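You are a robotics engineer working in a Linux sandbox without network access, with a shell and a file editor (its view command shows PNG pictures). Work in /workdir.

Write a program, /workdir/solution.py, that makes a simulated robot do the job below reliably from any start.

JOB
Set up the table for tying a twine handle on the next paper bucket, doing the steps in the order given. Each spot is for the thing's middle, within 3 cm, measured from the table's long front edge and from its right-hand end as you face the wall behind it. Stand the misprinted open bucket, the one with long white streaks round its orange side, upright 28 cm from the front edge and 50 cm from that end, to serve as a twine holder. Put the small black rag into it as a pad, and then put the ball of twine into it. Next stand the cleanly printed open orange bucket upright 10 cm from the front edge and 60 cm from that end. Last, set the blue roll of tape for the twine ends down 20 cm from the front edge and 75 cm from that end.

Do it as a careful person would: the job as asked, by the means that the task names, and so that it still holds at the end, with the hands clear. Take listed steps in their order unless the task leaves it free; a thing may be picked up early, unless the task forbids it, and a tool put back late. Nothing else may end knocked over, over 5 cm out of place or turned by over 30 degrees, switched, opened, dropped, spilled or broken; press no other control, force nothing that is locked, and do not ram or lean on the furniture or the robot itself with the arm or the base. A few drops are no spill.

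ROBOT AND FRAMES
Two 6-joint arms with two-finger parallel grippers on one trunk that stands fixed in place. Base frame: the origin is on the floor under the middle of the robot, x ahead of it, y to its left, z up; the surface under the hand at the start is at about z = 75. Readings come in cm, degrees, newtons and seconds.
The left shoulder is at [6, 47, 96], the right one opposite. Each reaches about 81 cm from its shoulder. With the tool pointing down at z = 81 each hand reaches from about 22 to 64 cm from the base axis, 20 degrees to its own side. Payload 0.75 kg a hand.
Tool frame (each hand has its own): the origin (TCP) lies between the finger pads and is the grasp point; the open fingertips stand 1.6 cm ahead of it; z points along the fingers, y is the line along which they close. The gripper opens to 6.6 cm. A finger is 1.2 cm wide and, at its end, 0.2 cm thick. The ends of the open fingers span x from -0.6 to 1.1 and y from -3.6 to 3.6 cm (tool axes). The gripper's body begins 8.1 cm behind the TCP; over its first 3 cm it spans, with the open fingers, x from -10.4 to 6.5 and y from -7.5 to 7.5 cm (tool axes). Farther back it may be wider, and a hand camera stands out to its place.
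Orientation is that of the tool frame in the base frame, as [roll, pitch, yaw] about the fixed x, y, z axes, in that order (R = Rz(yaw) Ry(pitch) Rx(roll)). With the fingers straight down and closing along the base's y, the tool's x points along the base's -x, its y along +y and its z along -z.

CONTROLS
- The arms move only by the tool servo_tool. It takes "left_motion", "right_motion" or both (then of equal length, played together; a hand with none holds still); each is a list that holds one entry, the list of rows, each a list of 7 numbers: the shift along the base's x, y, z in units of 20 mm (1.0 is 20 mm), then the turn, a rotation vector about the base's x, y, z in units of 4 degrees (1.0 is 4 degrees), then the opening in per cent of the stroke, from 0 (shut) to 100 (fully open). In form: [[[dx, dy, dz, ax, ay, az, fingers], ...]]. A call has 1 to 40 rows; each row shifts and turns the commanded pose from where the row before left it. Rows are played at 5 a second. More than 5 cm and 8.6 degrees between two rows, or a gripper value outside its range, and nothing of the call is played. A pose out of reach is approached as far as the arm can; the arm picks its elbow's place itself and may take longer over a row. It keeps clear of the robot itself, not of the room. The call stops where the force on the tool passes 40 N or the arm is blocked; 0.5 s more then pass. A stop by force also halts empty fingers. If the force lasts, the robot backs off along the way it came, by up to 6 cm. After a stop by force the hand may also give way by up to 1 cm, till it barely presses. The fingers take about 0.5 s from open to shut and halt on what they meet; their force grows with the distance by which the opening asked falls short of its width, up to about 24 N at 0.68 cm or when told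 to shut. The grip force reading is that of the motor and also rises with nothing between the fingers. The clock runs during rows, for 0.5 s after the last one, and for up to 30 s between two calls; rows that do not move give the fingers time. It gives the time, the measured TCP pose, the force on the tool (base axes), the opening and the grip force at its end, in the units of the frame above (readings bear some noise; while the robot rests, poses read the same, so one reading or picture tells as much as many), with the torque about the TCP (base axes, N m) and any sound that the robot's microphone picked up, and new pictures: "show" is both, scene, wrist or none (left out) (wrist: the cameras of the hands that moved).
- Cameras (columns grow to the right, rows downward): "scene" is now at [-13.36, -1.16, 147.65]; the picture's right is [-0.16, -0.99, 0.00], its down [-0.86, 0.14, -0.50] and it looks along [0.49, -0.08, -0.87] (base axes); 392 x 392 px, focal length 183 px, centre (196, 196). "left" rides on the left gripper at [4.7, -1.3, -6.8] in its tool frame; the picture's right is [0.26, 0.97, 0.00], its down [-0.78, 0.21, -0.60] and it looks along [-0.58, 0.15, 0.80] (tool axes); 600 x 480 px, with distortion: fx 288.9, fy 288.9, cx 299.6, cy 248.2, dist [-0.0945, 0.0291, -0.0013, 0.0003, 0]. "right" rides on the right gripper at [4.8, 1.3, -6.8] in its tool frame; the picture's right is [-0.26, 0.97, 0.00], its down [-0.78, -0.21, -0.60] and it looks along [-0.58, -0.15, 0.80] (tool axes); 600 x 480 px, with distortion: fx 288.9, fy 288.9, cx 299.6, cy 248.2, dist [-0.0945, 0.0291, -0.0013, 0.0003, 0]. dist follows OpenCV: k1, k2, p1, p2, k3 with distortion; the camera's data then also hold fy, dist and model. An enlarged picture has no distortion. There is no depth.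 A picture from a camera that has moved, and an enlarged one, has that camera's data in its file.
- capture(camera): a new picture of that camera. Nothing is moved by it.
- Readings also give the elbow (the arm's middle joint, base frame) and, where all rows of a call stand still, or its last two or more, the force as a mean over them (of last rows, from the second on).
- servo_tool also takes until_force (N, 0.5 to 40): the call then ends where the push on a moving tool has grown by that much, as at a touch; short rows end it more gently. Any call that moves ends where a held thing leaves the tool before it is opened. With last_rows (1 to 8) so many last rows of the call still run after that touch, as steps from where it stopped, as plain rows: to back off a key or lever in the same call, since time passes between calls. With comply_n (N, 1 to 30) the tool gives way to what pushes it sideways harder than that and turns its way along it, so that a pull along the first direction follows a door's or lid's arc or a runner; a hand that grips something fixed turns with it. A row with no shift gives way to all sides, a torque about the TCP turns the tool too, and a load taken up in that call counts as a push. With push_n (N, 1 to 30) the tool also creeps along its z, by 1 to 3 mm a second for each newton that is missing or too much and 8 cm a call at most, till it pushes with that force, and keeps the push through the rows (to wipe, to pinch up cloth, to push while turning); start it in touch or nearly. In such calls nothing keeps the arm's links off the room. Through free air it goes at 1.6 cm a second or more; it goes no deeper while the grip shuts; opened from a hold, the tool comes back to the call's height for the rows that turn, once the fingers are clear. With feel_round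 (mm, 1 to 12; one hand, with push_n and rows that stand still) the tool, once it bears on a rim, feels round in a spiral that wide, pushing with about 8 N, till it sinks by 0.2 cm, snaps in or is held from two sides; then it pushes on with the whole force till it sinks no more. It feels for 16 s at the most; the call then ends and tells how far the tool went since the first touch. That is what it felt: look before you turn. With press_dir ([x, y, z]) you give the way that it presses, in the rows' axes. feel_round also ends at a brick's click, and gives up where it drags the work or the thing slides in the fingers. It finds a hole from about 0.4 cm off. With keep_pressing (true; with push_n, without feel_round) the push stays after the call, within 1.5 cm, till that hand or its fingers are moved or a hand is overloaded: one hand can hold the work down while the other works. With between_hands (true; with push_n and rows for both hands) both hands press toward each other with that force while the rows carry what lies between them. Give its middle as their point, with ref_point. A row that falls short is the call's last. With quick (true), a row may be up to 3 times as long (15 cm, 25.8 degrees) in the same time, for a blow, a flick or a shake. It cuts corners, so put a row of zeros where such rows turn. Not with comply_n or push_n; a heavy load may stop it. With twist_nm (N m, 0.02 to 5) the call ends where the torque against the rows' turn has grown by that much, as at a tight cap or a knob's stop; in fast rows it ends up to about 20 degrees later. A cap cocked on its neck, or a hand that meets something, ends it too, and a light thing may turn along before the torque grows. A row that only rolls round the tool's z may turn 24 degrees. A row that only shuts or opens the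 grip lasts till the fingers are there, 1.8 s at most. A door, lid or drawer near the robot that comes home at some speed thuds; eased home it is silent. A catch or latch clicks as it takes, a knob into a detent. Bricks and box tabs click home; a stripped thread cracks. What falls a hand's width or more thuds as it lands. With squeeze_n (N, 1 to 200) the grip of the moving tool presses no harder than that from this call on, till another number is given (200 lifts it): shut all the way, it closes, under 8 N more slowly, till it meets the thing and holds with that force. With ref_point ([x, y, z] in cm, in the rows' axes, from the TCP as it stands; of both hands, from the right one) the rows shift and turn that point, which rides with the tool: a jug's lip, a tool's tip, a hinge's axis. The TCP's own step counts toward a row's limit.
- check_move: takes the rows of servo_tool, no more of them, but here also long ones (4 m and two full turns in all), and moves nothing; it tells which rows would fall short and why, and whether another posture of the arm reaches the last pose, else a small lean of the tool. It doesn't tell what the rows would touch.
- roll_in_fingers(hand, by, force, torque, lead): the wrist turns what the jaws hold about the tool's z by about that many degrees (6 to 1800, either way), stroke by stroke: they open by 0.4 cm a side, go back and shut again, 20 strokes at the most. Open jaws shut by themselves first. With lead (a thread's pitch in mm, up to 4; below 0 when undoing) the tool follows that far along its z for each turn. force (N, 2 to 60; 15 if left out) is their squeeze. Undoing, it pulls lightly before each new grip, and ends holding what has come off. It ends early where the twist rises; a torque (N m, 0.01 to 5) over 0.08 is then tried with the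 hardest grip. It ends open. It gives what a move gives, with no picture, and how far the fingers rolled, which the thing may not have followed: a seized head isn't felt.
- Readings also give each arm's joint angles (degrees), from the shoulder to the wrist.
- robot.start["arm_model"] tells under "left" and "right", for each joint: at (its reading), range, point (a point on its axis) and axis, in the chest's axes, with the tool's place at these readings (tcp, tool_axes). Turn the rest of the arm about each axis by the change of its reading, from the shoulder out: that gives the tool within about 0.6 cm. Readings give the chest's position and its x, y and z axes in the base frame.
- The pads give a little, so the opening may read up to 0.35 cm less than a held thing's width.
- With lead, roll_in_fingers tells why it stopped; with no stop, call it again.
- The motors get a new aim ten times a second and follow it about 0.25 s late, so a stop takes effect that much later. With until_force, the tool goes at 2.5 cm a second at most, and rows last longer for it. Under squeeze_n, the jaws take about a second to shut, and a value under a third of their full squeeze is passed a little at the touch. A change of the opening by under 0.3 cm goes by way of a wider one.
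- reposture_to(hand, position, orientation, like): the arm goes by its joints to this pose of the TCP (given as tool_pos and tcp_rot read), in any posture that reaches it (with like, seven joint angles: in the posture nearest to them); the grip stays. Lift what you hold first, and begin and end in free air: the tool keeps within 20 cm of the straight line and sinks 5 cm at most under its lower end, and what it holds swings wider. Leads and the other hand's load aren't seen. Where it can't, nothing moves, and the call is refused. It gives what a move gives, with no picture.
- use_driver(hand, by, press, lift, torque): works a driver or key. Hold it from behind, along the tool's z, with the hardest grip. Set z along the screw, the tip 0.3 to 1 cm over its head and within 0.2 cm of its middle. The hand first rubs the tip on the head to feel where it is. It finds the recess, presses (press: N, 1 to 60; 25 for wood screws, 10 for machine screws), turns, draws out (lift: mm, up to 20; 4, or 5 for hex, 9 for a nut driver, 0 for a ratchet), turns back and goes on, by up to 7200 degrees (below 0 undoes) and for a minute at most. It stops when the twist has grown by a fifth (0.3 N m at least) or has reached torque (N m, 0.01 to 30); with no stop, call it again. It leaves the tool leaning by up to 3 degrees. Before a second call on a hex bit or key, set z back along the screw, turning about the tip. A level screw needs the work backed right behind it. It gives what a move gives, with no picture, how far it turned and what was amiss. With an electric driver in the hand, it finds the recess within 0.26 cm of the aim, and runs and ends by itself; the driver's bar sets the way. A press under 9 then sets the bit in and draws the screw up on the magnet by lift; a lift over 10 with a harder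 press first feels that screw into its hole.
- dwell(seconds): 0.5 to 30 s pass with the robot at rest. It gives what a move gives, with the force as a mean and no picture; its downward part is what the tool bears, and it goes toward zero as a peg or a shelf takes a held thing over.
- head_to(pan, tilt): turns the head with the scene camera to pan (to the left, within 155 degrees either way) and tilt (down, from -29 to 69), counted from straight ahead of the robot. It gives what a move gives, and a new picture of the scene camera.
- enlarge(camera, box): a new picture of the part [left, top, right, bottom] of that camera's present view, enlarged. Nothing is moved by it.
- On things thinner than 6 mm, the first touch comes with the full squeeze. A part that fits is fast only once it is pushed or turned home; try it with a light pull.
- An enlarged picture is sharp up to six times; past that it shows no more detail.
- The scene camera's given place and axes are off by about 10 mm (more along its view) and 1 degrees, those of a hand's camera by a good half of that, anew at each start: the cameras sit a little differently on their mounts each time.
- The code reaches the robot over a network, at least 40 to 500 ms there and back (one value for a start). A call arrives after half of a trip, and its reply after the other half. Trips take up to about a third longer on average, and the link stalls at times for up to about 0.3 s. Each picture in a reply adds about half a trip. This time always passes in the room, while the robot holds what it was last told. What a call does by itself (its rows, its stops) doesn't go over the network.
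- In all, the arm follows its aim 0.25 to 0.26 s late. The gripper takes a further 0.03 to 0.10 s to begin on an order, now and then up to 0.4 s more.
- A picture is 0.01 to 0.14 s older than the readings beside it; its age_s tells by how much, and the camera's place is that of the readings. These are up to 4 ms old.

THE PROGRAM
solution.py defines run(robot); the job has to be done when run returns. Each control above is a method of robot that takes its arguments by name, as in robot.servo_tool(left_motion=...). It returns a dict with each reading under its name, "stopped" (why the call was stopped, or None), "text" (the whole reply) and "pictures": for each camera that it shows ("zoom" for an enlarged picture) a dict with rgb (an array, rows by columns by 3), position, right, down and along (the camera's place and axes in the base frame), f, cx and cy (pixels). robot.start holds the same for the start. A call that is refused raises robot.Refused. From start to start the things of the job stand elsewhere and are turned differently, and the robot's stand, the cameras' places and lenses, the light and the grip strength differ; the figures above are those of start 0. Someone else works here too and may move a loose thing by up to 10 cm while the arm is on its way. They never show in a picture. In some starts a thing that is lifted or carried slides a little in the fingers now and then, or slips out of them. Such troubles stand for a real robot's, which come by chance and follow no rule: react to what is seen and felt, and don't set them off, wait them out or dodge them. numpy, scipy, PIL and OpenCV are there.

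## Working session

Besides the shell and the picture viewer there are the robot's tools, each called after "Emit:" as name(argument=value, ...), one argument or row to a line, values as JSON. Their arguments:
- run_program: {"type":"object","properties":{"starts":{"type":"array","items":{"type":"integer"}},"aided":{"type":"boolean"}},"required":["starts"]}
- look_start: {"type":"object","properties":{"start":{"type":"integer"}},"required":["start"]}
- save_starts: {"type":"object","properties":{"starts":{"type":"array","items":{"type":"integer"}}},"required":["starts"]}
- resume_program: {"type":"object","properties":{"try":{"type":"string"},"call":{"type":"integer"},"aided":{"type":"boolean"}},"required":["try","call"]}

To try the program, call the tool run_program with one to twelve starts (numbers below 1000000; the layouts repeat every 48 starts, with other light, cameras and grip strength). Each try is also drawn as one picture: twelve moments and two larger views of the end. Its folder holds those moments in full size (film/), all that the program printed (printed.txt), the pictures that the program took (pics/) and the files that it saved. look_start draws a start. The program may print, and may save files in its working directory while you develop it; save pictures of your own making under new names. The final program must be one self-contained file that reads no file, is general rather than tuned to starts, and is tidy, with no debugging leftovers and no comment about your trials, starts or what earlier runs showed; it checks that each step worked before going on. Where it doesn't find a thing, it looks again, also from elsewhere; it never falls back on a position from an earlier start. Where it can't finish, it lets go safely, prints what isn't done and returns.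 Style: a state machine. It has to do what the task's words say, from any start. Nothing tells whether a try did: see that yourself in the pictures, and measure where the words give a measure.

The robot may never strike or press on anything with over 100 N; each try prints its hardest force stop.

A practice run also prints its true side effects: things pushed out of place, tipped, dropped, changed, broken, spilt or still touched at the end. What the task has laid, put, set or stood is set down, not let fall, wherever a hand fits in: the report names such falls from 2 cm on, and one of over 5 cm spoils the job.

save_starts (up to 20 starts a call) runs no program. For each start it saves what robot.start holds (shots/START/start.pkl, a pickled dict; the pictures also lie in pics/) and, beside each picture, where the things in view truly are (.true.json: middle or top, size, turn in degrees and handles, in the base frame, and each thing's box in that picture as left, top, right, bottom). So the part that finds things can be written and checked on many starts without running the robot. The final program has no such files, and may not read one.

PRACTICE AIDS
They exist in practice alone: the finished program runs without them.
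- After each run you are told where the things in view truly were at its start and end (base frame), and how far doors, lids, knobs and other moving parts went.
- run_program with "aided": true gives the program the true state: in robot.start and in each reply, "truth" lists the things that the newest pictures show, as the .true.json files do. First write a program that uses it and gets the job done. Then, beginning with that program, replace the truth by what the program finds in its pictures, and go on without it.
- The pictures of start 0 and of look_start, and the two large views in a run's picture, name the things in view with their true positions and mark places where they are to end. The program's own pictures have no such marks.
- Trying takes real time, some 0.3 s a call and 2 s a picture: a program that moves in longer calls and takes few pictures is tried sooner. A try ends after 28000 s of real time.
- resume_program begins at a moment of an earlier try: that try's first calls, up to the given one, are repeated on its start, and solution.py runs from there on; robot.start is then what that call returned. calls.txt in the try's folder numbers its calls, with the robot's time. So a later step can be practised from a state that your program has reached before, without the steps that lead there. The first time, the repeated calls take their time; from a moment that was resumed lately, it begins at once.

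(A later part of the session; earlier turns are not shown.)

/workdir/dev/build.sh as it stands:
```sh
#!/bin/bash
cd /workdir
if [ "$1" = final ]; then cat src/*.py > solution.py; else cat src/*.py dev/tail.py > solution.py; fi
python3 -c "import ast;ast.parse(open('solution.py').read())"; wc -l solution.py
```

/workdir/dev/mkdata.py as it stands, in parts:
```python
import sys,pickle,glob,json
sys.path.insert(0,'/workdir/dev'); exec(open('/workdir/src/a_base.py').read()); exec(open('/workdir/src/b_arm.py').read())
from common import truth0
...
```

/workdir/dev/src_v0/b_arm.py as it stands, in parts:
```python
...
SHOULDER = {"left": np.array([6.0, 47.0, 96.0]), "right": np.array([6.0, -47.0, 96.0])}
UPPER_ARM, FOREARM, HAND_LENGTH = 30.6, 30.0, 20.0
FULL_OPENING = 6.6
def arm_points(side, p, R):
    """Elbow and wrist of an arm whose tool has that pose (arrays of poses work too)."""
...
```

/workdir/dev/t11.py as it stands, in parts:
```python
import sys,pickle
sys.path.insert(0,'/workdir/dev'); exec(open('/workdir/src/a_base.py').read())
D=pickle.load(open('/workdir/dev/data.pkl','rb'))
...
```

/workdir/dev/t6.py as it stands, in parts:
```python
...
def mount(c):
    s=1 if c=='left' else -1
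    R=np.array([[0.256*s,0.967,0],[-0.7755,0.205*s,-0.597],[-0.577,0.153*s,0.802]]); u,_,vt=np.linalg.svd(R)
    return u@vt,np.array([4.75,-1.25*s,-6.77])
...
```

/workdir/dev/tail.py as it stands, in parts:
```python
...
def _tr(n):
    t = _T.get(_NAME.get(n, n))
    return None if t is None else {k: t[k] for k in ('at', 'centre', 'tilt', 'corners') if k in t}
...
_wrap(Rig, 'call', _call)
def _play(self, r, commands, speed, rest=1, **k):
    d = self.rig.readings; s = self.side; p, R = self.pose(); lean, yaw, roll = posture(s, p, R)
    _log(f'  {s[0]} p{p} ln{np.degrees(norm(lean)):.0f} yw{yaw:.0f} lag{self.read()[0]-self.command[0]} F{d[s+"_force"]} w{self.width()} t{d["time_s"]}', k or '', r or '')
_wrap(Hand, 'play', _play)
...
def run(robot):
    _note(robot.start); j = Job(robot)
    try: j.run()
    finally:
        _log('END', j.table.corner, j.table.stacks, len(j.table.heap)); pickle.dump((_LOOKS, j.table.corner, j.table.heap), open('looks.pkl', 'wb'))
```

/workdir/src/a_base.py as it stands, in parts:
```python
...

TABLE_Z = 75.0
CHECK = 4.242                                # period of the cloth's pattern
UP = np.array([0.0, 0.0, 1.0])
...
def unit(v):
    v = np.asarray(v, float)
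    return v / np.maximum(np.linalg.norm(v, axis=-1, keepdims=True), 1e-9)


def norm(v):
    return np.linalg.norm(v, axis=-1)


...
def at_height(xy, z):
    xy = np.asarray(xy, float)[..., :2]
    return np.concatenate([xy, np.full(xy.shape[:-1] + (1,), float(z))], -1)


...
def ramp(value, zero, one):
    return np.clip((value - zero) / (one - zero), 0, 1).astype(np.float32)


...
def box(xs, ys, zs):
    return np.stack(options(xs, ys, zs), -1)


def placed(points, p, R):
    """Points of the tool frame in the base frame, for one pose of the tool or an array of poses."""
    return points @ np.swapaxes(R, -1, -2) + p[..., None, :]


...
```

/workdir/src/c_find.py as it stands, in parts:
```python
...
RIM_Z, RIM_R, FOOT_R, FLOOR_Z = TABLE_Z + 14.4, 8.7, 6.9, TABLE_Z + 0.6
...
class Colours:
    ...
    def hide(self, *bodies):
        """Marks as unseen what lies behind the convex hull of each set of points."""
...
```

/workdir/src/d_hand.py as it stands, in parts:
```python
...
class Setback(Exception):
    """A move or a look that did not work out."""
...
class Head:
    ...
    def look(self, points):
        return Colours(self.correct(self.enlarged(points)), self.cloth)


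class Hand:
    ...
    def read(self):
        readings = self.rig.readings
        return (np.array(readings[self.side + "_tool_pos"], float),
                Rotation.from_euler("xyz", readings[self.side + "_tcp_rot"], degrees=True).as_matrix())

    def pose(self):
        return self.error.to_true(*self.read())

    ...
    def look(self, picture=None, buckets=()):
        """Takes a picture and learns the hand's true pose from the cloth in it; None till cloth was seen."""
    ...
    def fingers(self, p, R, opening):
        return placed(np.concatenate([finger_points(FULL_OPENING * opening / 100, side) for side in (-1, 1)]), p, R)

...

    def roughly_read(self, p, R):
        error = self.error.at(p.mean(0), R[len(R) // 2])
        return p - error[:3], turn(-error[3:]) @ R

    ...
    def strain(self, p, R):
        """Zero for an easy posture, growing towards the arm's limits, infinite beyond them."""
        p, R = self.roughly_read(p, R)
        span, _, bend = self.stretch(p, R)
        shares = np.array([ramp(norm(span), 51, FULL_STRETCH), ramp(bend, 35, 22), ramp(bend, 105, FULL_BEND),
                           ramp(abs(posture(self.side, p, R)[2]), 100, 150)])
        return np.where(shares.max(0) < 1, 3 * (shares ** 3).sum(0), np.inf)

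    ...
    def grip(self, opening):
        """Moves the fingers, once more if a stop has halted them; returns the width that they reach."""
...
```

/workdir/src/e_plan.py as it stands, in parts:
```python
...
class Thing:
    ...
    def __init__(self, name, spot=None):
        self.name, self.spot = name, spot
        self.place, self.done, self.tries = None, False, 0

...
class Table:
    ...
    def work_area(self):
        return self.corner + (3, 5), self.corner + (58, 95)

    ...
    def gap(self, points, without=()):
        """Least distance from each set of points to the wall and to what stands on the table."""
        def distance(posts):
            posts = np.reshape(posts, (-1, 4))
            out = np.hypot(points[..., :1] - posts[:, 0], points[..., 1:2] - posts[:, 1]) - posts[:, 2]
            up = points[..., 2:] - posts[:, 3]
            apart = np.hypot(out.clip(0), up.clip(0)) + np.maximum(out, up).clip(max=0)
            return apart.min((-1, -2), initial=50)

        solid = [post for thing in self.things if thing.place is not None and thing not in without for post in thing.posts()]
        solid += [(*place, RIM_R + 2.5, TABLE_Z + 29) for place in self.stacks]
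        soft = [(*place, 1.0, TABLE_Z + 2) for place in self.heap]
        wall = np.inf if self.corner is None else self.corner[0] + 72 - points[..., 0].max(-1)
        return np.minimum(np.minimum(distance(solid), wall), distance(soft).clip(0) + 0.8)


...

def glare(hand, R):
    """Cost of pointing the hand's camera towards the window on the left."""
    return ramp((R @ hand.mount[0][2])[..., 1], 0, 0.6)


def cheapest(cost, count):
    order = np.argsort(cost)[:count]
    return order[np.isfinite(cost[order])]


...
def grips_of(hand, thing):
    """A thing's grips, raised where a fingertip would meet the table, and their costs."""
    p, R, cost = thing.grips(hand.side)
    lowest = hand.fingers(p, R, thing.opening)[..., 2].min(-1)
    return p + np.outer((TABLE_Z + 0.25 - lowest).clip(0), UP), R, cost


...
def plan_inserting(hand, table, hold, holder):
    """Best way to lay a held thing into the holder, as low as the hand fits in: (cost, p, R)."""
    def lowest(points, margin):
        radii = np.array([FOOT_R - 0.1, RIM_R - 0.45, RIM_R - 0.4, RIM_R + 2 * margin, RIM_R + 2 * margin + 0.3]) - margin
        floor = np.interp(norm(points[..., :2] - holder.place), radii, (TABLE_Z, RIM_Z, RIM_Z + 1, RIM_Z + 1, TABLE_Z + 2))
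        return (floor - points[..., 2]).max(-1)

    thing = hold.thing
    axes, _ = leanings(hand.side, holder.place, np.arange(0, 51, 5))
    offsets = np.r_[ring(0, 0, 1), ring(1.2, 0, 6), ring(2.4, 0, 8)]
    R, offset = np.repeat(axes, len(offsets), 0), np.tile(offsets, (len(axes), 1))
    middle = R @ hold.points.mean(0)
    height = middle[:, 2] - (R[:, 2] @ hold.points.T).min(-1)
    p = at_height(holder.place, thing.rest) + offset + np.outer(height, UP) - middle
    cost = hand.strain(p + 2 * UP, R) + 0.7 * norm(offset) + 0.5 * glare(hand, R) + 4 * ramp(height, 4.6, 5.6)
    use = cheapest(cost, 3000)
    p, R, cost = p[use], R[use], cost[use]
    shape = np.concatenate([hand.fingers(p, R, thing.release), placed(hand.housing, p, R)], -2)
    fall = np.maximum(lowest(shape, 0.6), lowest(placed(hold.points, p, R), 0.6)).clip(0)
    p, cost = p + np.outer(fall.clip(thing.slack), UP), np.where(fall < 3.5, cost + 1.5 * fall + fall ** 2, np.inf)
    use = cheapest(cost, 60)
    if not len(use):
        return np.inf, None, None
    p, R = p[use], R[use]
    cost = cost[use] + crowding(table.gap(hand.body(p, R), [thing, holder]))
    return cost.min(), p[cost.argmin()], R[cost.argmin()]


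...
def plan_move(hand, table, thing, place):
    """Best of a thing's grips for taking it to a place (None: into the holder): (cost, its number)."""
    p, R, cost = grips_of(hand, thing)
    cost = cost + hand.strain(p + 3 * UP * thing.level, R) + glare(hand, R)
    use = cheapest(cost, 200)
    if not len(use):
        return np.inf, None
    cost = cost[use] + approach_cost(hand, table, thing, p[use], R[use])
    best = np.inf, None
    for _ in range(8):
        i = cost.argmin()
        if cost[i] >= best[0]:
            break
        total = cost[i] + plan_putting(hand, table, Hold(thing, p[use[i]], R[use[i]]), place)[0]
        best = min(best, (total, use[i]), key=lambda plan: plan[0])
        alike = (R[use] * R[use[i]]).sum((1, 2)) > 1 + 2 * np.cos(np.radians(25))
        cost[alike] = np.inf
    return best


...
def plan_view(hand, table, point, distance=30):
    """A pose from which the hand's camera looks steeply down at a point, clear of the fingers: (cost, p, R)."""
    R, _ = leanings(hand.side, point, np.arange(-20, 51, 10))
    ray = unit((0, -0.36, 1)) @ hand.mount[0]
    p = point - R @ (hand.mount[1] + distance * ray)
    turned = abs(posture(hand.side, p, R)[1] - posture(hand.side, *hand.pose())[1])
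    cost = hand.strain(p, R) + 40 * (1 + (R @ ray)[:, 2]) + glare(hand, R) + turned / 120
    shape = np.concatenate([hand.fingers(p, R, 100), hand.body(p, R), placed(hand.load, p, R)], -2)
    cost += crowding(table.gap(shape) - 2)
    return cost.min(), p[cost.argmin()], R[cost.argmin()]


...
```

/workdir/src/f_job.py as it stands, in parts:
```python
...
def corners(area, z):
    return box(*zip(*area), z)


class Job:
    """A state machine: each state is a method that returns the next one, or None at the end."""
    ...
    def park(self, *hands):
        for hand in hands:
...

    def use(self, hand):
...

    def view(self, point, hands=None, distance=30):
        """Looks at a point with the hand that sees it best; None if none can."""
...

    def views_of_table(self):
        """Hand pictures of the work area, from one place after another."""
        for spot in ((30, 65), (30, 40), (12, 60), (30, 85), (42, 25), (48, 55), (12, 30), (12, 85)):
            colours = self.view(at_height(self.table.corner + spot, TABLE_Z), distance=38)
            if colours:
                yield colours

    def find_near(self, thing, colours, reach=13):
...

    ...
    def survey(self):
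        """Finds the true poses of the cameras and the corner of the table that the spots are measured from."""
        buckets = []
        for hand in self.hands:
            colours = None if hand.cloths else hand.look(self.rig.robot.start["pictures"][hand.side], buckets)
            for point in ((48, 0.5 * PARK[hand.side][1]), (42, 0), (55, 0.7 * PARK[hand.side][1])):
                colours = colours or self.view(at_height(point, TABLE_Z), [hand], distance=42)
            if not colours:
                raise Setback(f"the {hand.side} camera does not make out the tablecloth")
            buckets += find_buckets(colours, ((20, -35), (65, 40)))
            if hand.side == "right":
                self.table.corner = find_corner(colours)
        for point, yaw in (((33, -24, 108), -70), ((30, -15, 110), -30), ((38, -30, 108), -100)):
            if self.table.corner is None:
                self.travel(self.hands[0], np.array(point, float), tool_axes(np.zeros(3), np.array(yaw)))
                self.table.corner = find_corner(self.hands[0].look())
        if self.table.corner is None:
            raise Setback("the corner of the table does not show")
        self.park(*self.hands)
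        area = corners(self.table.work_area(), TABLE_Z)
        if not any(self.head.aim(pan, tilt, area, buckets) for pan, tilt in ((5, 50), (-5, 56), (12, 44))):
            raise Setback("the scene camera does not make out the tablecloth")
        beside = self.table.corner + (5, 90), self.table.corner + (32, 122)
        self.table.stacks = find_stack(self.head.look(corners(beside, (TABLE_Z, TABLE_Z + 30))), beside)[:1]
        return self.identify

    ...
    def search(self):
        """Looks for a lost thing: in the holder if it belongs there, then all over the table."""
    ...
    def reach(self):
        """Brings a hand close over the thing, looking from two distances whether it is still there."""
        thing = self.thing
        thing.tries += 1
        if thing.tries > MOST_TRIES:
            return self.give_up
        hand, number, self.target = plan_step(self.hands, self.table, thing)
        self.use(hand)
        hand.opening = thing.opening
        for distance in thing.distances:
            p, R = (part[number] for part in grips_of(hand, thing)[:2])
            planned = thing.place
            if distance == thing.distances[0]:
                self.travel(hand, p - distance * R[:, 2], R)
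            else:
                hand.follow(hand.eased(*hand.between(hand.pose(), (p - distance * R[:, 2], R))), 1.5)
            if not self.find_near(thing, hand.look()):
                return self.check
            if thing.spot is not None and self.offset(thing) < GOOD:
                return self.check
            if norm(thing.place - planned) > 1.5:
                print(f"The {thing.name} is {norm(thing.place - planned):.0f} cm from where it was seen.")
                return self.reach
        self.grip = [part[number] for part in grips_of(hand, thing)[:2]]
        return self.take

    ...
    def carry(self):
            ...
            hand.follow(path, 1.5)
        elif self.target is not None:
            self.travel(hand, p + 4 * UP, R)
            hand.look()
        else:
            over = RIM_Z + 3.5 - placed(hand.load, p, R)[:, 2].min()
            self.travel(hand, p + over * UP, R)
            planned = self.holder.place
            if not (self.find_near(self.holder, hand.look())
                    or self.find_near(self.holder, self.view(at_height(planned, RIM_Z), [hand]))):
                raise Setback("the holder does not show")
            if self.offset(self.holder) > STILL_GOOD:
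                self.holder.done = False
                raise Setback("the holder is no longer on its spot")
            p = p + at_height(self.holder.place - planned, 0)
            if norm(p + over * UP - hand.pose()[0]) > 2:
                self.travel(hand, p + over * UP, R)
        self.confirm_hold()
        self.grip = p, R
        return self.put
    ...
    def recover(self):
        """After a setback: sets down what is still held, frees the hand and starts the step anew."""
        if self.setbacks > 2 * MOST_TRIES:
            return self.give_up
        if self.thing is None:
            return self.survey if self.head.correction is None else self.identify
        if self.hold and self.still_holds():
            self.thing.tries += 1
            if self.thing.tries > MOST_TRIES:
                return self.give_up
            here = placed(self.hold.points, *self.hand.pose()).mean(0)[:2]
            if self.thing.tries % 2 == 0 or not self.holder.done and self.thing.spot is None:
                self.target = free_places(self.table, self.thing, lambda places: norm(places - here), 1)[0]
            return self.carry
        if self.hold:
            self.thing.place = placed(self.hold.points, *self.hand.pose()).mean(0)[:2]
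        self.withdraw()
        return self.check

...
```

```bash
cd /workdir; cat > dev/ed.py <<'E'
def sub(f,a,b):
    s=open(f).read(); assert s.count(a)==1,(f,a,s.count(a)); open(f,'w').write(s.replace(a,b))
A='src/a_base.py'; B='src/b_arm.py'; C='src/c_find.py'; D='src/d_hand.py'; P='src/e_plan.py'; J='src/f_job.py'; T='dev/tail.py'
E
python3 - <<'E'
exec(open('dev/ed.py').read())
sub(P,'''        """Least distance from each set of points to the wall and to what stands on the table."""
        def distance(posts):
            posts = np.reshape(posts, (-1, 4))
            out = np.hypot(points[..., :1] - posts[:, 0], points[..., 1:2] - posts[:, 1]) - posts[:, 2]
            up = points[..., 2:] - posts[:, 3]
            apart = np.hypot(out.clip(0), up.clip(0)) + np.maximum(out, up).clip(max=0)
            return apart.min((-1, -2), initial=50)

        solid = [post for thing in self.things if thing.place is not None and thing not in without for post in thing.posts()]
        solid += [(*place, RIM_R + 2.5, TABLE_Z + 29) for place in self.stacks]
        soft = [(*place, 1.0, TABLE_Z + 2) for place in self.heap]
        wall = np.inf if self.corner is None else self.corner[0] + 72 - points[..., 0].max(-1)
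        return np.minimum(np.minimum(distance(solid), wall), distance(soft).clip(0) + 0.8)
''','''        """Least distance from each set of points to the robot's stand, the wall and what is on the table."""
        x, y, z = points[..., :1], points[..., 1:2], points[..., 2:]

        def apart(out, up):
            return (np.hypot(out.clip(0), up.clip(0)) + np.maximum(out, up).clip(max=0)).min((-1, -2), initial=50)

        def distance(posts):
            posts = np.reshape(posts, (-1, 4))
            return apart(np.hypot(x - posts[:, 0], y - posts[:, 1]) - posts[:, 2], z - posts[:, 3])

        solid = [post for thing in self.things if thing.place is not None and thing not in without for post in thing.posts()]
        solid += [(*place, RIM_R + 2.5, TABLE_Z + 29) for place in self.stacks]
        solid += [(*shoulder[:2], 8, shoulder[2] + 3) for shoulder in SHOULDER.values()]
        soft = [(*place, 1.0, TABLE_Z + 2) for place in self.heap]
        gaps = [distance(solid), distance(soft).clip(0) + 0.8, apart(x - STAND_X, z - STAND_Z)]
        if self.corner is not None:
            gaps.append(self.corner[0] + TABLE_DEPTH - x.max((-1, -2)))
        return np.min(gaps, 0)
''')
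sub(A,"TABLE_Z = 75.0\n","TABLE_Z, TABLE_DEPTH = 75.0, 72.0\n")
sub(B,"UPPER_ARM, FOREARM","STAND_X, STAND_Z = 18.3, 83.8                # front and top of the plate that bears the arms, with a margin\nUPPER_ARM, FOREARM")
sub(P,'''def glare(hand, R):
    """Cost of pointing the hand's camera towards the window on the left."""
    return ramp((R @ hand.mount[0][2])[..., 1], 0, 0.6)
''','''def poor_sight(hand, table, p, R):
    """Cost of pointing the hand's camera towards the window on the left, or past the cloth."""
    camera = placed(hand.mount[1][None], p, R)
    rays = placed(unit(box((-0.8, -0.45, 0.45, 0.8), (-0.7, -0.3), 1)) @ hand.mount[0], np.zeros(3), R)
    hits = camera + rays * (camera[..., 2:] - TABLE_Z) / np.maximum(-rays[..., 2:], 0.1)
    front = STAND_X if table.corner is None else table.corner[0]
    return ramp((R @ hand.mount[0][2])[..., 1], 0, 0.6) + 2 * ramp(hits[..., 0], front + 8, front).mean(-1) ** 2
''')
sub(P,"0.5 * glare(hand, R)","0.5 * poor_sight(hand, table, p, R)")
sub(P,'''    cost = cost + hand.strain(p + 3 * UP * thing.level, R) + glare(hand, R)
''','''    cost = cost + hand.strain(p + 3 * UP * thing.level, R) + poor_sight(hand, table, p - 6 * R[..., 2], R)
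    for side, failed in thing.failed_grips:
        cost += 2 * (side == hand.side) * alike(R, failed)
''')
sub(P,'''        alike = (R[use] * R[use[i]]).sum((1, 2)) > 1 + 2 * np.cos(np.radians(25))
        cost[alike] = np.inf
''','''        cost[alike(R[use], R[use[i]])] = np.inf
''')
sub(P,'''def cheapest(''','''def alike(R, other):
    return (R * other).sum((1, 2)) > 1 + 2 * np.cos(np.radians(25))


def cheapest(''')
sub(P,"+ glare(hand, R) + turned / 120","+ poor_sight(hand, table, p, R) + turned / 120")
sub(P,"self.place, self.done, self.tries = None, False, 0","self.place, self.done, self.tries, self.failed_grips = None, False, 0, []")
sub(D,'''    def roughly_read(''','''    def silhouettes(self):
        """Sets of points whose convex hulls cover the arm and its load as they are now."""
        p, R = self.pose()
        elbow, wrist = arm_points(self.side, p, R)
        joint = box(*[(-4, 4)] * 3)
        return [self.fingers(p, R, self.opening), placed(self.housing, p, R), placed(self.load, p, R),
                np.r_[elbow + joint, wrist + joint]]

    def roughly_read(''')
sub(J,'''            if not (self.find_near(self.holder, hand.look())
                    or self.find_near(self.holder, self.view(at_height(planned, RIM_Z), [hand]))):
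                raise Setback("the holder does not show")
''','''            if not (self.find_near(self.holder, hand.look()) or self.find_near(self.holder, self.look_past(hand, planned))):
                self.park(hand)
                if not self.find_near(self.holder, self.look_past(hand, planned)):
                    raise Setback("the holder does not show")
''')
sub(J,'''    def views_of_table(self):''','''    def look_past(self, hand, place):
        """What the scene camera sees round a place, past that hand's arm."""
        return self.head.look(corners((place - 18, place + 18), (TABLE_Z, RIM_Z))).hide(*hand.silhouettes())

    def views_of_table(self):''')
sub(J,'''        if self.hold:
            self.thing.place = placed''','''        if self.grip:
            self.thing.failed_grips.append((self.hand.side, (self.hold or self).R if self.hold else self.grip[1]))
        if self.hold:
            self.thing.place = placed''')
sub(J,"(self.hold or self).R if self.hold","self.hold.R if self.hold")
sub(J,'''            p, R = (part[number] for part in grips_of(hand, thing)[:2])
            planned''','''            p, R = self.grip = [part[number] for part in grips_of(hand, thing)[:2]]
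            planned''')
sub(J,'''        self.park(*self.hands)
        area = self.table.work_area()
        overview''','''        self.grip = None
        self.park(*self.hands)
        area = self.table.work_area()
        overview''')
sub(T,'''t{d["time_s"]}', k or '', r or '')''','''t{d["time_s"]}', _held(self, p, R), k or '', r or '')''')
sub(T,'''def _play(''','''_J = []
def _held(h, p, R):
    j = _J[0]
    t = j.thing and j.hand is h and h.opening == 0 and _tr(j.thing.name)
    return f'HELD{(np.array(t["centre"]) - p) @ R} z{t["centre"][2]} tl{t.get("tilt")}' if t and t['at'] == _N[0] else ''
def _play(''')
sub(T,"j = Job(robot)\n","j = Job(robot); _J.append(j)\n")
E
dev/build.sh; python3 dev/p1.py 0 2 3 4 12 | cut -c1-220
```

```text
1657 solution.py
start 0 [ 20.1 -53.2]
  mispr r c0.4 p[ 29.  -10.3  87.4] lean6 yaw-0 roll-56 str43.1 ytilt6 -> c0.3 p[ 45.3 -11.   87.4] lean6 yaw-20 roll-61 str52.7  2.0s
  rag r c5.3 p[ 60.8 -31.   77. ] lean35 yaw-88 roll-93 str53.3 ytilt6 -> c4.4 p[48.9 -3.7 84. ] lean15 yaw15 roll-30 str56.2 fall0.6 off1.2 midz81.3 1.7s
  ball  l c0.5 p[53.3 12.9 82. ] lean15 yaw-75 roll-39 str53.6 ytilt9 -> c0.0 p[28.2 -3.  82.6] lean15 yaw-75 roll-6 str50.8  9.7s
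  ball  r c2.5 p[28.7 -3.4 82.1] lean8 yaw0 roll-65 str47.5 ytilt3 -> c2.3 p[47.7 -3.6 85.5] lean15 yaw45 roll-1 str55.6 fall0.6 off0.0 midz82.2 3.9s
  clean l c0.0 p[32.6 25.3 87.4] lean6 yaw-30 roll6 str36.2 ytilt-6 -> c0.0 p[34.2 14.  87.4] lean6 yaw-30 roll17 str44.6  0.9s
  tape l c0.8 p[50.  31.6 77. ] lean3 yaw-90 roll-70 str45.9 ytilt3 -> c0.7 p[37.8 25.9 77. ] lean3 yaw-150 roll-117 str37.5  1.0s
start 2 [ 20.1 -48.2]
  mispr l c0.5 p[26.6  8.4 87.4] lean6 yaw-150 roll-88 str42.8 ytilt6 -> c0.2 p[44.   9.  87.4] lean6 yaw-150 roll-106 str52.7  2.8s
  rag r c10.7 p[ 60.8 -26.   77. ] lean35 yaw-88 roll-98 str54.2 ytilt6 -> c9.6 p[49.2  2.  85.5] lean25 yaw15 roll-33 str57.4 fall1.8 off0.0 midz82.6 5.9s
  ball  l c3.3 p[51.1 18.1 82.1] lean8 yaw-60 roll-29 str51.7 ytilt-2 -> c3.2 p[47.7  2.3 85.7] lean15 yaw-45 roll2 str56.3 fall0.7 off0.0 midz82.3 2.1s
  clean l c0.0 p[34.7 31.8 87.4] lean6 yaw-15 roll9 str33.8 ytilt-6 -> c0.0 p[32.2 19.8 87.4] lean6 yaw-15 roll28 str38.1  0.6s
  tape l c0.7 p[48.9 37.6 77. ] lean3 yaw-120 roll-108 str42.8 ytilt3 -> c0.7 p[37.8 30.9 77. ] lean3 yaw-150 roll-124 str34.5  1.2s
start 3 [ 25.1 -58.2]
  mispr r c0.5 p[ 34.  -15.3  87.4] lean6 yaw-0 roll-47 str42.2 ytilt6 -> c0.5 p[ 48.9 -15.4  87.4] lean6 yaw-30 roll-65 str52.6  1.6s
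  rag r c7.4 p[ 65.6 -36.   77.4] lean39 yaw-91 roll-90 str55.2 ytilt13 -> c4.5 p[53.3 -8.4 84.2] lean15 yaw-15 roll-54 str56.3 fall0.7 off1.2 midz81.4 6.0s
  ball  l c1.7 p[57.   9.7 81.8] lean30 yaw-45 roll-9 str53.0 ytilt4 -> c0.1 p[30.6 -7.4 82.4] lean30 yaw-45 roll26 str51.2  9.9s
  ball  r c5.6 p[31.7 -8.3 82.1] lean8 yaw0 roll-59 str44.7 ytilt2 -> c5.3 p[53.  -7.8 86.1] lean20 yaw30 roll-10 str55.0 fall1.3 off1.2 midz82.9 2.2s
  clean l c0.0 p[37.4 20.5 87.4] lean6 yaw-30 roll7 str42.1 ytilt-6 -> c0.0 p[39.2  9.  87.4] lean6 yaw-30 roll17 str50.9  1.4s
  tape l c0.8 p[49.8 23.8 77. ] lean3 yaw-90 roll-62 str48.4 ytilt3 -> c0.8 p[42.8 20.9 77. ] lean3 yaw-150 roll-115 str43.9  0.6s
start 4 [ 20.1 -58.2]
  mispr r c0.1 p[ 29.  -15.3  87.4] lean6 yaw-0 roll-52 str38.4 ytilt6 -> c0.0 p[ 48.1 -16.5  87.4] lean6 yaw-0 roll-34 str51.4  2.5s
  rag r c1.9 p[ 60.9 -35.9  77.1] lean34 yaw-78 roll-78 str54.6 ytilt7 -> c1.0 p[49.5 -7.3 83.1] lean10 yaw30 roll-12 str55.1 fall-0.0 off0.0 midz80.5 1.0s
  ball  l c2.7 p[50.9  8.8 82. ] lean15 yaw-150 roll-113 str56.2 ytilt14 -> c0.1 p[28.4 -5.5 82.6] lean15 yaw-150 roll-84 str53.2  7.6s
  ball  r c0.6 p[28.7 -6.4 82.1] lean8 yaw-0 roll-63 str44.1 ytilt3 -> c0.5 p[47.8 -8.2 85.6] lean10 yaw0 roll-45 str54.5 fall0.6 off0.0 midz82.2 1.8s
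  clean l c0.0 p[38.6 20.5 87.4] lean6 yaw-30 roll6 str44.2 ytilt-6 -> c0.0 p[34.2  9.  87.4] lean6 yaw-30 roll21 str48.9  1.0s
  tape l c1.0 p[50.9 23.7 77. ] lean3 yaw-75 roll-47 str50.7 ytilt3 -> c1.0 p[38.1 21.1 77. ] lean3 yaw-155 roll-117 str41.3  1.2s
start 12 [ 25.1 -48.2]
  mispr l c1.8 p[26.9  5.5 87.4] lean21 yaw-106 roll-47 str40.8 ytilt6 -> c0.3 p[45.1  3.9 87.4] lean21 yaw-106 roll-63 str53.5  2.3s
  rag r c21.1 p[ 65.6 -26.   77.4] lean39 yaw-91 roll-100 str56.3 ytilt13 -> c17.6 p[52.2  1.5 87.1] lean30 yaw45 roll-1 str58.1 fall2.4 off1.2 midz84.0 6.4s
  ball  l c10.5 p[56.5 20.7 82.1] lean15 yaw-15 roll12 str51.5 ytilt-3 -> c10.2 p[52.2  2.6 87.1] lean25 yaw-45 roll-1 str55.9 fall2.4 off0.0 midz83.9 7.5s
  clean l c0.0 p[37.4 33.2 87.4] lean6 yaw-15 roll5 str35.4 ytilt-6 -> c0.0 p[37.2 19.8 87.4] lean6 yaw-15 roll23 str41.5  1.1s
  tape l c0.9 p[56.  30.1 77. ] lean3 yaw-30 roll-10 str52.1 ytilt3 -> c0.9 p[48.7 23.8 77. ] lean3 yaw50 roll79 str49.1  0.8s
```

Emit:
run_program(
  starts=[1,2,4,5,6,12],
  aided=true,
)

```text
start 1: the program ran to its end; ended at 270 s after 128 calls; force stops 0; side effects: none; picture: runs/018_start1/film.png
truly, at the start (base frame, cm): misprinted bucket middle [29.0, -2.0, 82.2], turned -90.0 degrees; work table middle [56.4, 66.4, 37.5], turned -90.0 degrees; rag middle [60.3, -28.0, 76.3], its own corners [[58.6, -23.6, 76.4], [61.0, -33.3, 76.4], [60.5, -32.6, 75.3], [58.1, -23.0, 75.3]], 33% lying open; ball of twine middle [53.7, 12.3, 78.6], turned -124.0 degrees; blank bucket middle [31.5, 18.2, 82.2], turned -20.0 degrees; masking tape middle [55.4, 29.9, 76.2], turned 99.0 degrees; twine length middle [35.1, -16.6, 75.1]; twine length middle [38.3, -19.2, 75.8]; twine length middle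 [38.3, -21.6, 76.8]; twine length middle [38.9, -19.4, 75.8]; twine length middle [34.3, -25.1, 77.3]; twine length middle [33.2, -24.3, 76.7]; twine length middle [42.0, -17.2, 76.1]; twine length middle [33.4, -24.5, 76.6]; twine length middle [33.4, -24.6, 76.5]; twine length middle [42.4, -17.3, 76.0]
truly, at the end (base frame, cm): misprinted bucket middle [47.8, -3.8, 82.2], turned -110.0 degrees; work table middle [56.4, 66.4, 37.5], turned -90.0 degrees; rag middle [48.4, -2.9, 76.9], its own corners [[44.9, -6.7, 77.3], [52.2, 0.2, 77.4], [52.0, 1.2, 76.1], [46.2, -7.2, 76.1]], 38% lying open; ball of twine middle [50.7, -5.9, 80.3], turned -116.0 degrees; blank bucket middle [30.1, 7.2, 82.2], turned -21.0 degrees; masking tape middle [40.2, 22.3, 76.2], turned 45.0 degrees; finished bucket middle [37.0, 52.9, 96.1], turned 60.0 degrees; finished bucket middle [37.0, 52.9, 95.2], turned 50.0 degrees; finished bucket middle [37.0, 52.9, 94.3], turned 70.0 degrees; finished bucket middle [37.0, 52.9, 93.5], turned 40.0 degrees; finished bucket middle [37.0, 52.9, 92.6], turned 80.0 degrees; finished bucket middle [37.0, 52.9, 91.7], turned 60.0 degrees; finished bucket middle [37.0, 52.9, 90.8], turned 30.0 degrees; finished bucket middle [37.0, 52.9, 90.0], turned 70.0 degrees; finished bucket middle [37.0, 52.9, 89.1], turned 50.0 degrees; finished bucket middle [37.0, 52.9, 88.2], turned 90.0 degrees
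The misprinted bucket stands 0.7 cm from its spot.
The rag is in the holder.
The ball of twine is in the holder.
The clean bucket stands 0.6 cm from its spot.
The tape stands 0.4 cm from its spot.
The table is set up.

start 2: the program ran to its end; ended at 247 s after 128 calls; force stops 0; side effects: none; picture: runs/018_start2/film.png
truly, at the start (base frame, cm): misprinted bucket middle [30.7, 1.2, 82.2], turned 1.0 degrees; work table middle [56.4, 71.4, 37.5], turned -90.0 degrees; rag middle [60.3, -23.0, 76.3], its own corners [[58.6, -18.7, 76.4], [61.0, -28.3, 76.4], [60.5, -27.7, 75.3], [58.1, -18.0, 75.3]], 33% lying open; ball of twine middle [51.1, 17.9, 78.6], turned 2.0 degrees; blank bucket middle [32.6, 23.8, 82.2], turned -5.0 degrees; masking tape middle [53.0, 35.3, 76.2], turned 68.0 degrees; finished bucket middle [37.0, 57.9, 96.1], turned 60.0 degrees; finished bucket middle [37.0, 57.9, 95.2], turned 50.0 degrees; finished bucket middle [37.0, 57.9, 94.3], turned 70.0 degrees; finished bucket middle [37.0, 57.9, 93.5], turned 40.0 degrees; finished bucket middle [37.0, 57.9, 92.6], turned 80.0 degrees; finished bucket middle [37.0, 57.9, 91.7], turned 60.0 degrees; finished bucket middle [37.0, 57.9, 90.8], turned 30.0 degrees; finished bucket middle [37.0, 57.9, 90.0], turned 70.0 degrees; finished bucket middle [37.0, 57.9, 89.1], turned 50.0 degrees; finished bucket middle [37.0, 57.9, 88.2], turned 90.0 degrees
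truly, at the end (base frame, cm): misprinted bucket middle [48.4, 2.5, 82.2], turned 2.0 degrees; work table middle [56.4, 71.4, 37.5], turned -90.0 degrees; rag middle [49.9, 4.8, 77.4], its own corners [[46.6, 2.4, 76.4], [52.6, 4.8, 79.3], [51.7, 8.0, 76.1], [45.5, 5.8, 76.2]], 42% lying open; ball of twine middle [48.5, 1.8, 80.4], turned 2.0 degrees; blank bucket middle [30.1, 12.2, 82.2], turned -6.0 degrees; masking tape middle [40.6, 27.5, 76.2], turned 45.0 degrees; finished bucket middle [37.0, 57.9, 96.1], turned 60.0 degrees; finished bucket middle [37.0, 57.9, 95.2], turned 50.0 degrees; finished bucket middle [37.0, 57.9, 94.3], turned 70.0 degrees; finished bucket middle [37.0, 57.9, 93.5], turned 40.0 degrees; finished bucket middle [37.0, 57.9, 92.6], turned 80.0 degrees; finished bucket middle [37.0, 57.9, 91.7], turned 60.0 degrees; finished bucket middle [37.0, 57.9, 90.8], turned 30.0 degrees; finished bucket middle [37.0, 57.9, 90.0], turned 70.0 degrees; finished bucket middle [37.0, 57.9, 89.1], turned 50.0 degrees; twine length middle [37.6, -35.1, 77.1]
The misprinted bucket stands 0.1 cm from its spot.
The rag is in the holder.
The ball of twine is 9 cm from where it was seen.
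The ball of twine is in the holder.
The clean bucket stands 0.3 cm from its spot.
The tape stands 0.6 cm from its spot.
The table is set up.

start 4: the program ran to its end; ended at 326 s after 183 calls; force stops 0; side effects: none; picture: runs/018_start4/film.png
truly, at the start (base frame, cm): misprinted bucket middle [29.0, -7.0, 82.2], turned -90.0 degrees; work table middle [56.4, 61.4, 37.5], turned -90.0 degrees; rag middle [60.3, -33.0, 76.3], its own corners [[58.6, -28.7, 76.4], [61.0, -38.3, 76.4], [60.5, -37.7, 75.3], [58.1, -28.0, 75.3]], 33% lying open; ball of twine middle [51.3, 8.1, 78.6], turned 75.0 degrees; blank bucket middle [34.4, 13.3, 82.2], turned 13.0 degrees; masking tape middle [55.4, 24.9, 76.2], turned -164.0 degrees; finished bucket middle [37.0, 47.9, 96.1], turned 60.0 degrees; twine length middle [35.1, -21.6, 75.1]; finished bucket middle [37.0, 47.9, 95.2], turned 50.0 degrees; finished bucket middle [37.0, 47.9, 94.3], turned 70.0 degrees; finished bucket middle [37.0, 47.9, 93.5], turned 40.0 degrees; twine length middle [33.2, -29.3, 76.7]; twine length middle [34.3, -30.1, 77.3]; twine length middle [38.3, -26.6, 76.8]; twine length middle [33.3, -29.5, 76.6]; twine length middle [38.3, -24.2, 75.8]
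truly, at the end (base frame, cm): misprinted bucket middle [47.7, -8.5, 82.2], turned -88.0 degrees; work table middle [56.4, 61.4, 37.5], turned -90.0 degrees; rag middle [48.1, -8.2, 76.8], its own corners [[44.7, -11.9, 77.2], [51.5, -4.5, 77.5], [52.1, -4.5, 76.1], [46.7, -13.1, 76.1]], 38% lying open; ball of twine middle [48.4, -10.7, 80.8], turned 89.0 degrees; blank bucket middle [30.3, 2.2, 82.2], turned 14.0 degrees; masking tape middle [40.1, 17.3, 76.2], turned 135.0 degrees; finished bucket middle [37.0, 47.9, 96.1], turned 60.0 degrees; finished bucket middle [37.0, 47.9, 95.2], turned 50.0 degrees; finished bucket middle [37.0, 47.9, 94.3], turned 70.0 degrees; finished bucket middle [37.0, 47.9, 93.5], turned 40.0 degrees; finished bucket middle [37.0, 47.9, 92.6], turned 80.0 degrees; finished bucket middle [37.0, 47.9, 91.7], turned 60.0 degrees; finished bucket middle [37.0, 47.9, 90.8], turned 30.0 degrees; finished bucket middle [37.0, 47.9, 90.0], turned 70.0 degrees; finished bucket middle [37.0, 47.9, 89.1], turned 50.0 degrees; finished bucket middle [37.0, 47.9, 88.2], turned 90.0 degrees
The misprinted bucket stands 0.5 cm from its spot.
The rag is in the holder.
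The ball of twine is 6 cm from where it was seen.
The ball of twine is 2 cm from where it was seen.
Setback: the ball of twine is not in the fingers.
The ball of twine is in the holder.
The clean bucket stands 0.5 cm from its spot.
The tape stands 0.4 cm from its spot.
The table is set up.

start 5: the program ran to its end; ended at 320 s after 158 calls; force stops 1, the hardest at 40 N; side effects: none; picture: runs/018_start5/film.png
truly, at the start (base frame, cm): misprinted bucket middle [29.0, 3.0, 82.2], turned -90.0 degrees; work table middle [56.4, 71.4, 37.5], turned -90.0 degrees; rag middle [60.3, -23.0, 76.3], its own corners [[58.6, -18.7, 76.4], [61.0, -28.3, 76.4], [60.5, -27.7, 75.3], [58.1, -18.0, 75.3]], 33% lying open; ball of twine middle [50.3, 20.3, 78.6], turned -84.0 degrees; blank bucket middle [31.8, 24.7, 82.2], turned -172.0 degrees; masking tape middle [51.2, 33.9, 76.2], turned -149.0 degrees; finished bucket middle [37.0, 57.9, 96.1], turned 60.0 degrees; finished bucket middle [37.0, 57.9, 95.2], turned 50.0 degrees; twine length middle [35.1, -11.6, 75.1]; finished bucket middle [37.0, 57.9, 94.3], turned 70.0 degrees; finished bucket middle [37.0, 57.9, 93.5], turned 40.0 degrees; twine length middle [38.3, -14.2, 75.8]; twine length middle [38.3, -16.6, 76.8]; finished bucket middle [37.0, 57.9, 92.6], turned 80.0 degrees; twine length middle [38.9, -14.4, 75.8]; twine length middle [42.0, -12.2, 76.1]
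truly, at the end (base frame, cm): misprinted bucket middle [48.6, 2.0, 82.2], turned -89.0 degrees; work table middle [56.4, 71.4, 37.5], turned -90.0 degrees; rag middle [50.7, 3.7, 77.3], its own corners [[48.2, -0.2, 76.6], [53.8, 6.5, 79.5], [51.7, 8.0, 77.6], [48.4, 2.0, 76.1]], 39% lying open; ball of twine middle [51.6, 0.0, 80.6], turned -117.0 degrees; blank bucket middle [30.2, 12.1, 82.2], turned -174.0 degrees; masking tape middle [40.3, 27.0, 76.2], turned -110.0 degrees; finished bucket middle [37.0, 57.9, 96.1], turned 60.0 degrees; finished bucket middle [37.0, 57.9, 95.2], turned 50.0 degrees; finished bucket middle [37.0, 57.9, 94.3], turned 70.0 degrees; finished bucket middle [37.0, 57.9, 93.5], turned 40.0 degrees; finished bucket middle [37.0, 57.9, 92.6], turned 80.0 degrees; finished bucket middle [37.0, 57.9, 91.7], turned 60.0 degrees; finished bucket middle [37.0, 57.9, 90.8], turned 30.0 degrees; finished bucket middle [37.0, 57.9, 90.0], turned 70.0 degrees; finished bucket middle [37.0, 57.9, 89.1], turned 50.0 degrees; twine length middle [37.6, -35.1, 77.1]
Setback: the wall of the misprinted bucket is not between the fingers.
The misprinted bucket stands 0.1 cm from its spot.
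The rag is in the holder.
The ball of twine is in the holder.
The clean bucket stands 0.5 cm from its spot.
The tape stands 0.3 cm from its spot.
The table is set up.

start 6: the program ran to its end; ended at 307 s after 151 calls; force stops 0; side effects: none; picture: runs/018_start6/film.png
truly, at the start (base frame, cm): misprinted bucket middle [34.0, -7.0, 82.2], turned -90.0 degrees; work table middle [61.4, 61.4, 37.5], turned -90.0 degrees; rag middle [65.3, -33.0, 76.3], its own corners [[63.6, -28.7, 76.4], [66.0, -38.3, 76.4], [65.5, -37.7, 75.3], [63.1, -28.0, 75.3]], 33% lying open; ball of twine middle [58.5, 9.4, 78.6], turned -174.0 degrees; blank bucket middle [33.8, 13.4, 82.2], turned 174.0 degrees; masking tape middle [57.3, 26.0, 76.2], turned -65.0 degrees; twine length middle [40.1, -21.6, 75.1]; twine length middle [33.7, -28.0, 75.1]; twine length middle [38.2, -29.3, 76.7]; twine length middle [38.3, -29.5, 76.6]; twine length middle [39.3, -30.1, 77.3]; twine length middle [38.4, -29.6, 76.5]; twine length middle [43.3, -24.2, 75.8]; twine length middle [38.3, -29.6, 76.4]; twine length middle [43.3, -26.6, 76.8]; twine length middle [43.9, -24.4, 75.8]
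truly, at the end (base frame, cm): misprinted bucket middle [52.0, -8.3, 82.2], turned -117.0 degrees; work table middle [61.4, 61.4, 37.5], turned -90.0 degrees; rag middle [51.5, -10.3, 77.1], its own corners [[53.1, -13.3, 78.0], [50.3, -4.7, 76.9], [49.1, -11.6, 76.3], [54.5, -11.7, 76.2]], 43% lying open; ball of twine middle [55.1, -7.0, 80.1], turned 153.0 degrees; blank bucket middle [34.2, 2.1, 82.2], turned 172.0 degrees; masking tape middle [44.4, 17.2, 76.2], turned -112.0 degrees; finished bucket middle [42.0, 47.9, 96.1], turned 60.0 degrees; finished bucket middle [42.0, 47.9, 95.2], turned 50.0 degrees; finished bucket middle [42.0, 47.9, 94.3], turned 70.0 degrees; finished bucket middle [42.0, 47.9, 93.5], turned 40.0 degrees; finished bucket middle [42.0, 47.9, 92.6], turned 80.0 degrees; finished bucket middle [42.0, 47.9, 91.7], turned 60.0 degrees; finished bucket middle [42.0, 47.9, 90.8], turned 30.0 degrees; finished bucket middle [42.0, 47.9, 90.0], turned 70.0 degrees; finished bucket middle [42.0, 47.9, 89.1], turned 50.0 degrees; finished bucket middle [42.0, 47.9, 88.2], turned 90.0 degrees
The misprinted bucket stands 0.7 cm from its spot.
The rag is in the holder.
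The ball of twine is in the holder.
The clean bucket stands 0.6 cm from its spot.
The tape stands 0.4 cm from its spot.
The table is set up.

start 12: the program ran to its end; ended at 273 s after 125 calls; force stops 0; side effects: none; picture: runs/018_start12/film.png
truly, at the start (base frame, cm): misprinted bucket middle [34.9, 3.4, 82.2], turned -179.0 degrees; work table middle [61.4, 71.4, 37.5], turned -90.0 degrees; rag middle [65.3, -23.0, 76.3], its own corners [[63.6, -18.7, 76.4], [66.0, -28.3, 76.4], [65.5, -27.7, 75.3], [63.1, -18.0, 75.3]], 33% lying open; ball of twine middle [57.0, 20.4, 78.6], turned 91.0 degrees; blank bucket middle [35.3, 25.2, 82.2], turned 109.0 degrees; masking tape middle [58.3, 34.2, 76.2], turned 125.0 degrees; finished bucket middle [42.0, 57.9, 96.1], turned 60.0 degrees; finished bucket middle [42.0, 57.9, 95.2], turned 50.0 degrees; finished bucket middle [42.0, 57.9, 94.3], turned 70.0 degrees; finished bucket middle [42.0, 57.9, 93.5], turned 40.0 degrees; finished bucket middle [42.0, 57.9, 92.6], turned 80.0 degrees; twine length middle [38.2, -19.3, 76.7]; twine length middle [39.3, -20.1, 77.3]; twine length middle [33.7, -18.0, 75.1]; twine length middle [38.3, -19.5, 76.6]; twine length middle [40.1, -11.6, 75.1]
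truly, at the end (base frame, cm): misprinted bucket middle [53.1, 2.4, 82.2], turned -177.0 degrees; work table middle [61.4, 71.4, 37.5], turned -90.0 degrees; rag middle [54.5, 4.6, 77.4], its own corners [[49.8, 4.1, 77.1], [57.5, 5.2, 79.4], [56.6, 5.5, 76.1], [51.7, 3.9, 76.1]], 39% lying open; ball of twine middle [53.9, 1.0, 80.6], turned 62.0 degrees; blank bucket middle [34.8, 12.2, 82.2], turned 107.0 degrees; masking tape middle [44.6, 26.7, 76.2], turned -150.0 degrees; finished bucket middle [42.0, 57.9, 96.1], turned 60.0 degrees; finished bucket middle [42.0, 57.9, 95.2], turned 50.0 degrees; finished bucket middle [42.0, 57.9, 94.3], turned 70.0 degrees; finished bucket middle [42.0, 57.9, 93.5], turned 40.0 degrees; finished bucket middle [42.0, 57.9, 92.6], turned 80.0 degrees; finished bucket middle [42.0, 57.9, 91.7], turned 60.0 degrees; finished bucket middle [42.0, 57.9, 90.8], turned 30.0 degrees; twine length middle [42.6, -35.1, 77.1]; finished bucket middle [42.0, 57.9, 90.0], turned 70.0 degrees; twine length middle [40.6, -28.6, 76.9]
The misprinted bucket stands 0.3 cm from its spot.
The rag is in the holder.
The ball of twine is in the holder.
The clean bucket stands 0.4 cm from its spot.
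The tape stands 0.4 cm from its spot.
The table is set up.
```

```bash
cd /workdir; cat > dev/held.py <<'E'
import sys,re,glob,numpy as np
for d in sorted(glob.glob(f'/workdir/runs/{sys.argv[1]}*')):
    cur=None; out=[]
    for l in open(d+'/dev.txt'):
        m=re.search(r'STATE take (\w+)',l)
        if m: cur=[m[1][:4],[]]; out.append(cur)
        m=re.search(r'^(\d+)\s+([lr]) p.* w([\d.]+) t[\d.]+ HELD\[([^\]]*)\] z([\d.]+) tl(\w+)',l)
        if m and cur: cur[1].append((int(m[1]),float(m[3]),np.array(m[4].split(),float),float(m[5]),m[6]))
    print(d.split('/')[-1])
    for n,s in out:
        if not s or len(sys.argv)>2 and n not in sys.argv[2:]: continue
        t=[]; last=None
        for c,w,v,z,tl in s:
            if last is None or abs(w-last[0])>.08 or np.linalg.norm(v-last[1])>.35:
                t.append(f'{c}:w{w:.2f} d{np.round(v-s[0][2],1).tolist()} z{z} t{tl}' if last else f'{c}:w{w:.2f} {np.round(v,1).tolist()}'); last=(w,v)
        print('  ',n,' | '.join(t))
E
python3 dev/held.py 018
```

```text
018_start1
   misp 19:w0.00 [-0.2, 6.4, 6.0] | 22:w0.00 d[-0.4, 0.3, -0.0] z85.1 t1
   rag 40:w1.06 [1.5, 0.1, 1.9] | 42:w1.04 d[-0.4, -0.0, 0.3] z79.4 tNone | 44:w1.01 d[1.1, -1.9, 0.6] z97.0 tNone
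   ball 68:w5.26 [-0.9, 0.2, 3.6] | 71:w5.24 d[0.2, -0.4, 0.3] z96.9 t23
   clea 100:w0.00 [-0.8, -8.4, 6.1]
018_start12
   misp 19:w0.06 [-0.2, 6.8, 5.9] | 20:w0.00 d[0.2, -0.2, 0.3] z83.3 t6 | 24:w0.00 d[0.0, -0.3, -0.2] z82.3 t1
   rag 38:w0.90 [2.3, -0.7, 3.0] | 40:w0.88 d[-0.4, -0.3, 0.2] z93.7 tNone | 41:w0.76 d[-0.7, 1.6, 0.1] z98.6 tNone | 44:w0.76 d[-0.9, 1.3, 0.3] z96.3 tNone
   ball 66:w5.17 [0.6, 0.9, 3.1] | 69:w5.15 d[0.3, -0.2, -0.1] z96.5 t17
   clea 97:w0.00 [0.6, -6.7, 5.9]
   tape 119:w1.62 [-0.1, 5.3, 0.9]
018_start2
   misp 18:w0.00 [0.3, 7.4, 5.7] | 23:w0.00 d[0.2, -0.3, 0.1] z82.2 t0
   rag 37:w0.92 [2.8, -1.0, 2.7] | 38:w0.92 d[-0.4, 0.0, 0.3] z77.6 tNone | 40:w0.88 d[0.2, 0.8, 0.4] z97.7 tNone
   ball 69:w5.28 [0.1, -0.1, 3.0]
   clea 101:w0.00 [0.6, -7.5, 6.1]
018_start4
   misp 18:w0.00 [-0.7, 6.5, 5.8]
   rag 38:w1.07 [1.3, 0.8, 1.6] | 39:w1.05 d[-0.2, -0.2, 0.3] z77.6 tNone | 43:w1.00 d[0.8, -2.8, 0.9] z97.0 tNone
   ball 73:w5.17 [-1.0, -0.4, 3.7]
   ball 101:w5.17 [-0.8, -1.5, 3.5] | 103:w0.00 d[0.6, 0.7, 3.4] z78.6 t0
   ball 121:w5.20 [-1.0, -0.9, 3.5] | 125:w5.20 d[0.5, -0.7, 0.0] z96.5 t7
   clea 153:w0.00 [-1.2, -7.9, 6.0]
018_start5
   misp 49:w0.03 [1.0, 7.1, 5.7] | 50:w0.00 d[0.0, -0.2, 0.3] z83.5 t5
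   rag 68:w0.92 [3.1, 0.2, 2.2] | 70:w0.92 d[-0.2, -0.4, 0.4] z99.4 tNone | 71:w0.88 d[-1.1, 0.7, 0.4] z98.3 tNone
   ball 97:w5.27 [0.7, 1.3, 3.1] | 101:w5.24 d[0.2, -0.3, -0.2] z96.4 t21
   clea 130:w0.00 [0.9, -6.7, 5.9]
   tape 149:w1.53 [0.4, -5.5, 0.8] | 151:w1.53 d[0.5, 0.5, -0.1] z78.4 t4
018_start6
   misp 18:w0.00 [0.2, 7.7, 5.9]
   rag 38:w0.80 [-2.0, -0.8, 2.1] | 39:w0.80 d[0.3, -0.5, 0.2] z77.2 tNone | 40:w0.80 d[0.8, -0.6, 0.6] z78.8 tNone | 41:w0.77 d[1.1, -0.5, 0.8] z88.7 tNone | 43:w0.77 d[-0.1, 0.9, 0.7] z94.7 tNone
   ball 67:w5.46 [0.8, 0.2, 3.2] | 68:w5.32 d[-0.0, 0.0, -0.0] z78.7 t2 | 70:w4.97 d[-0.0, 0.0, 0.4] z83.1 t3
   ball 90:w5.42 [0.2, 0.1, 3.3]
   clea 121:w0.00 [0.5, -7.2, 6.1]
```

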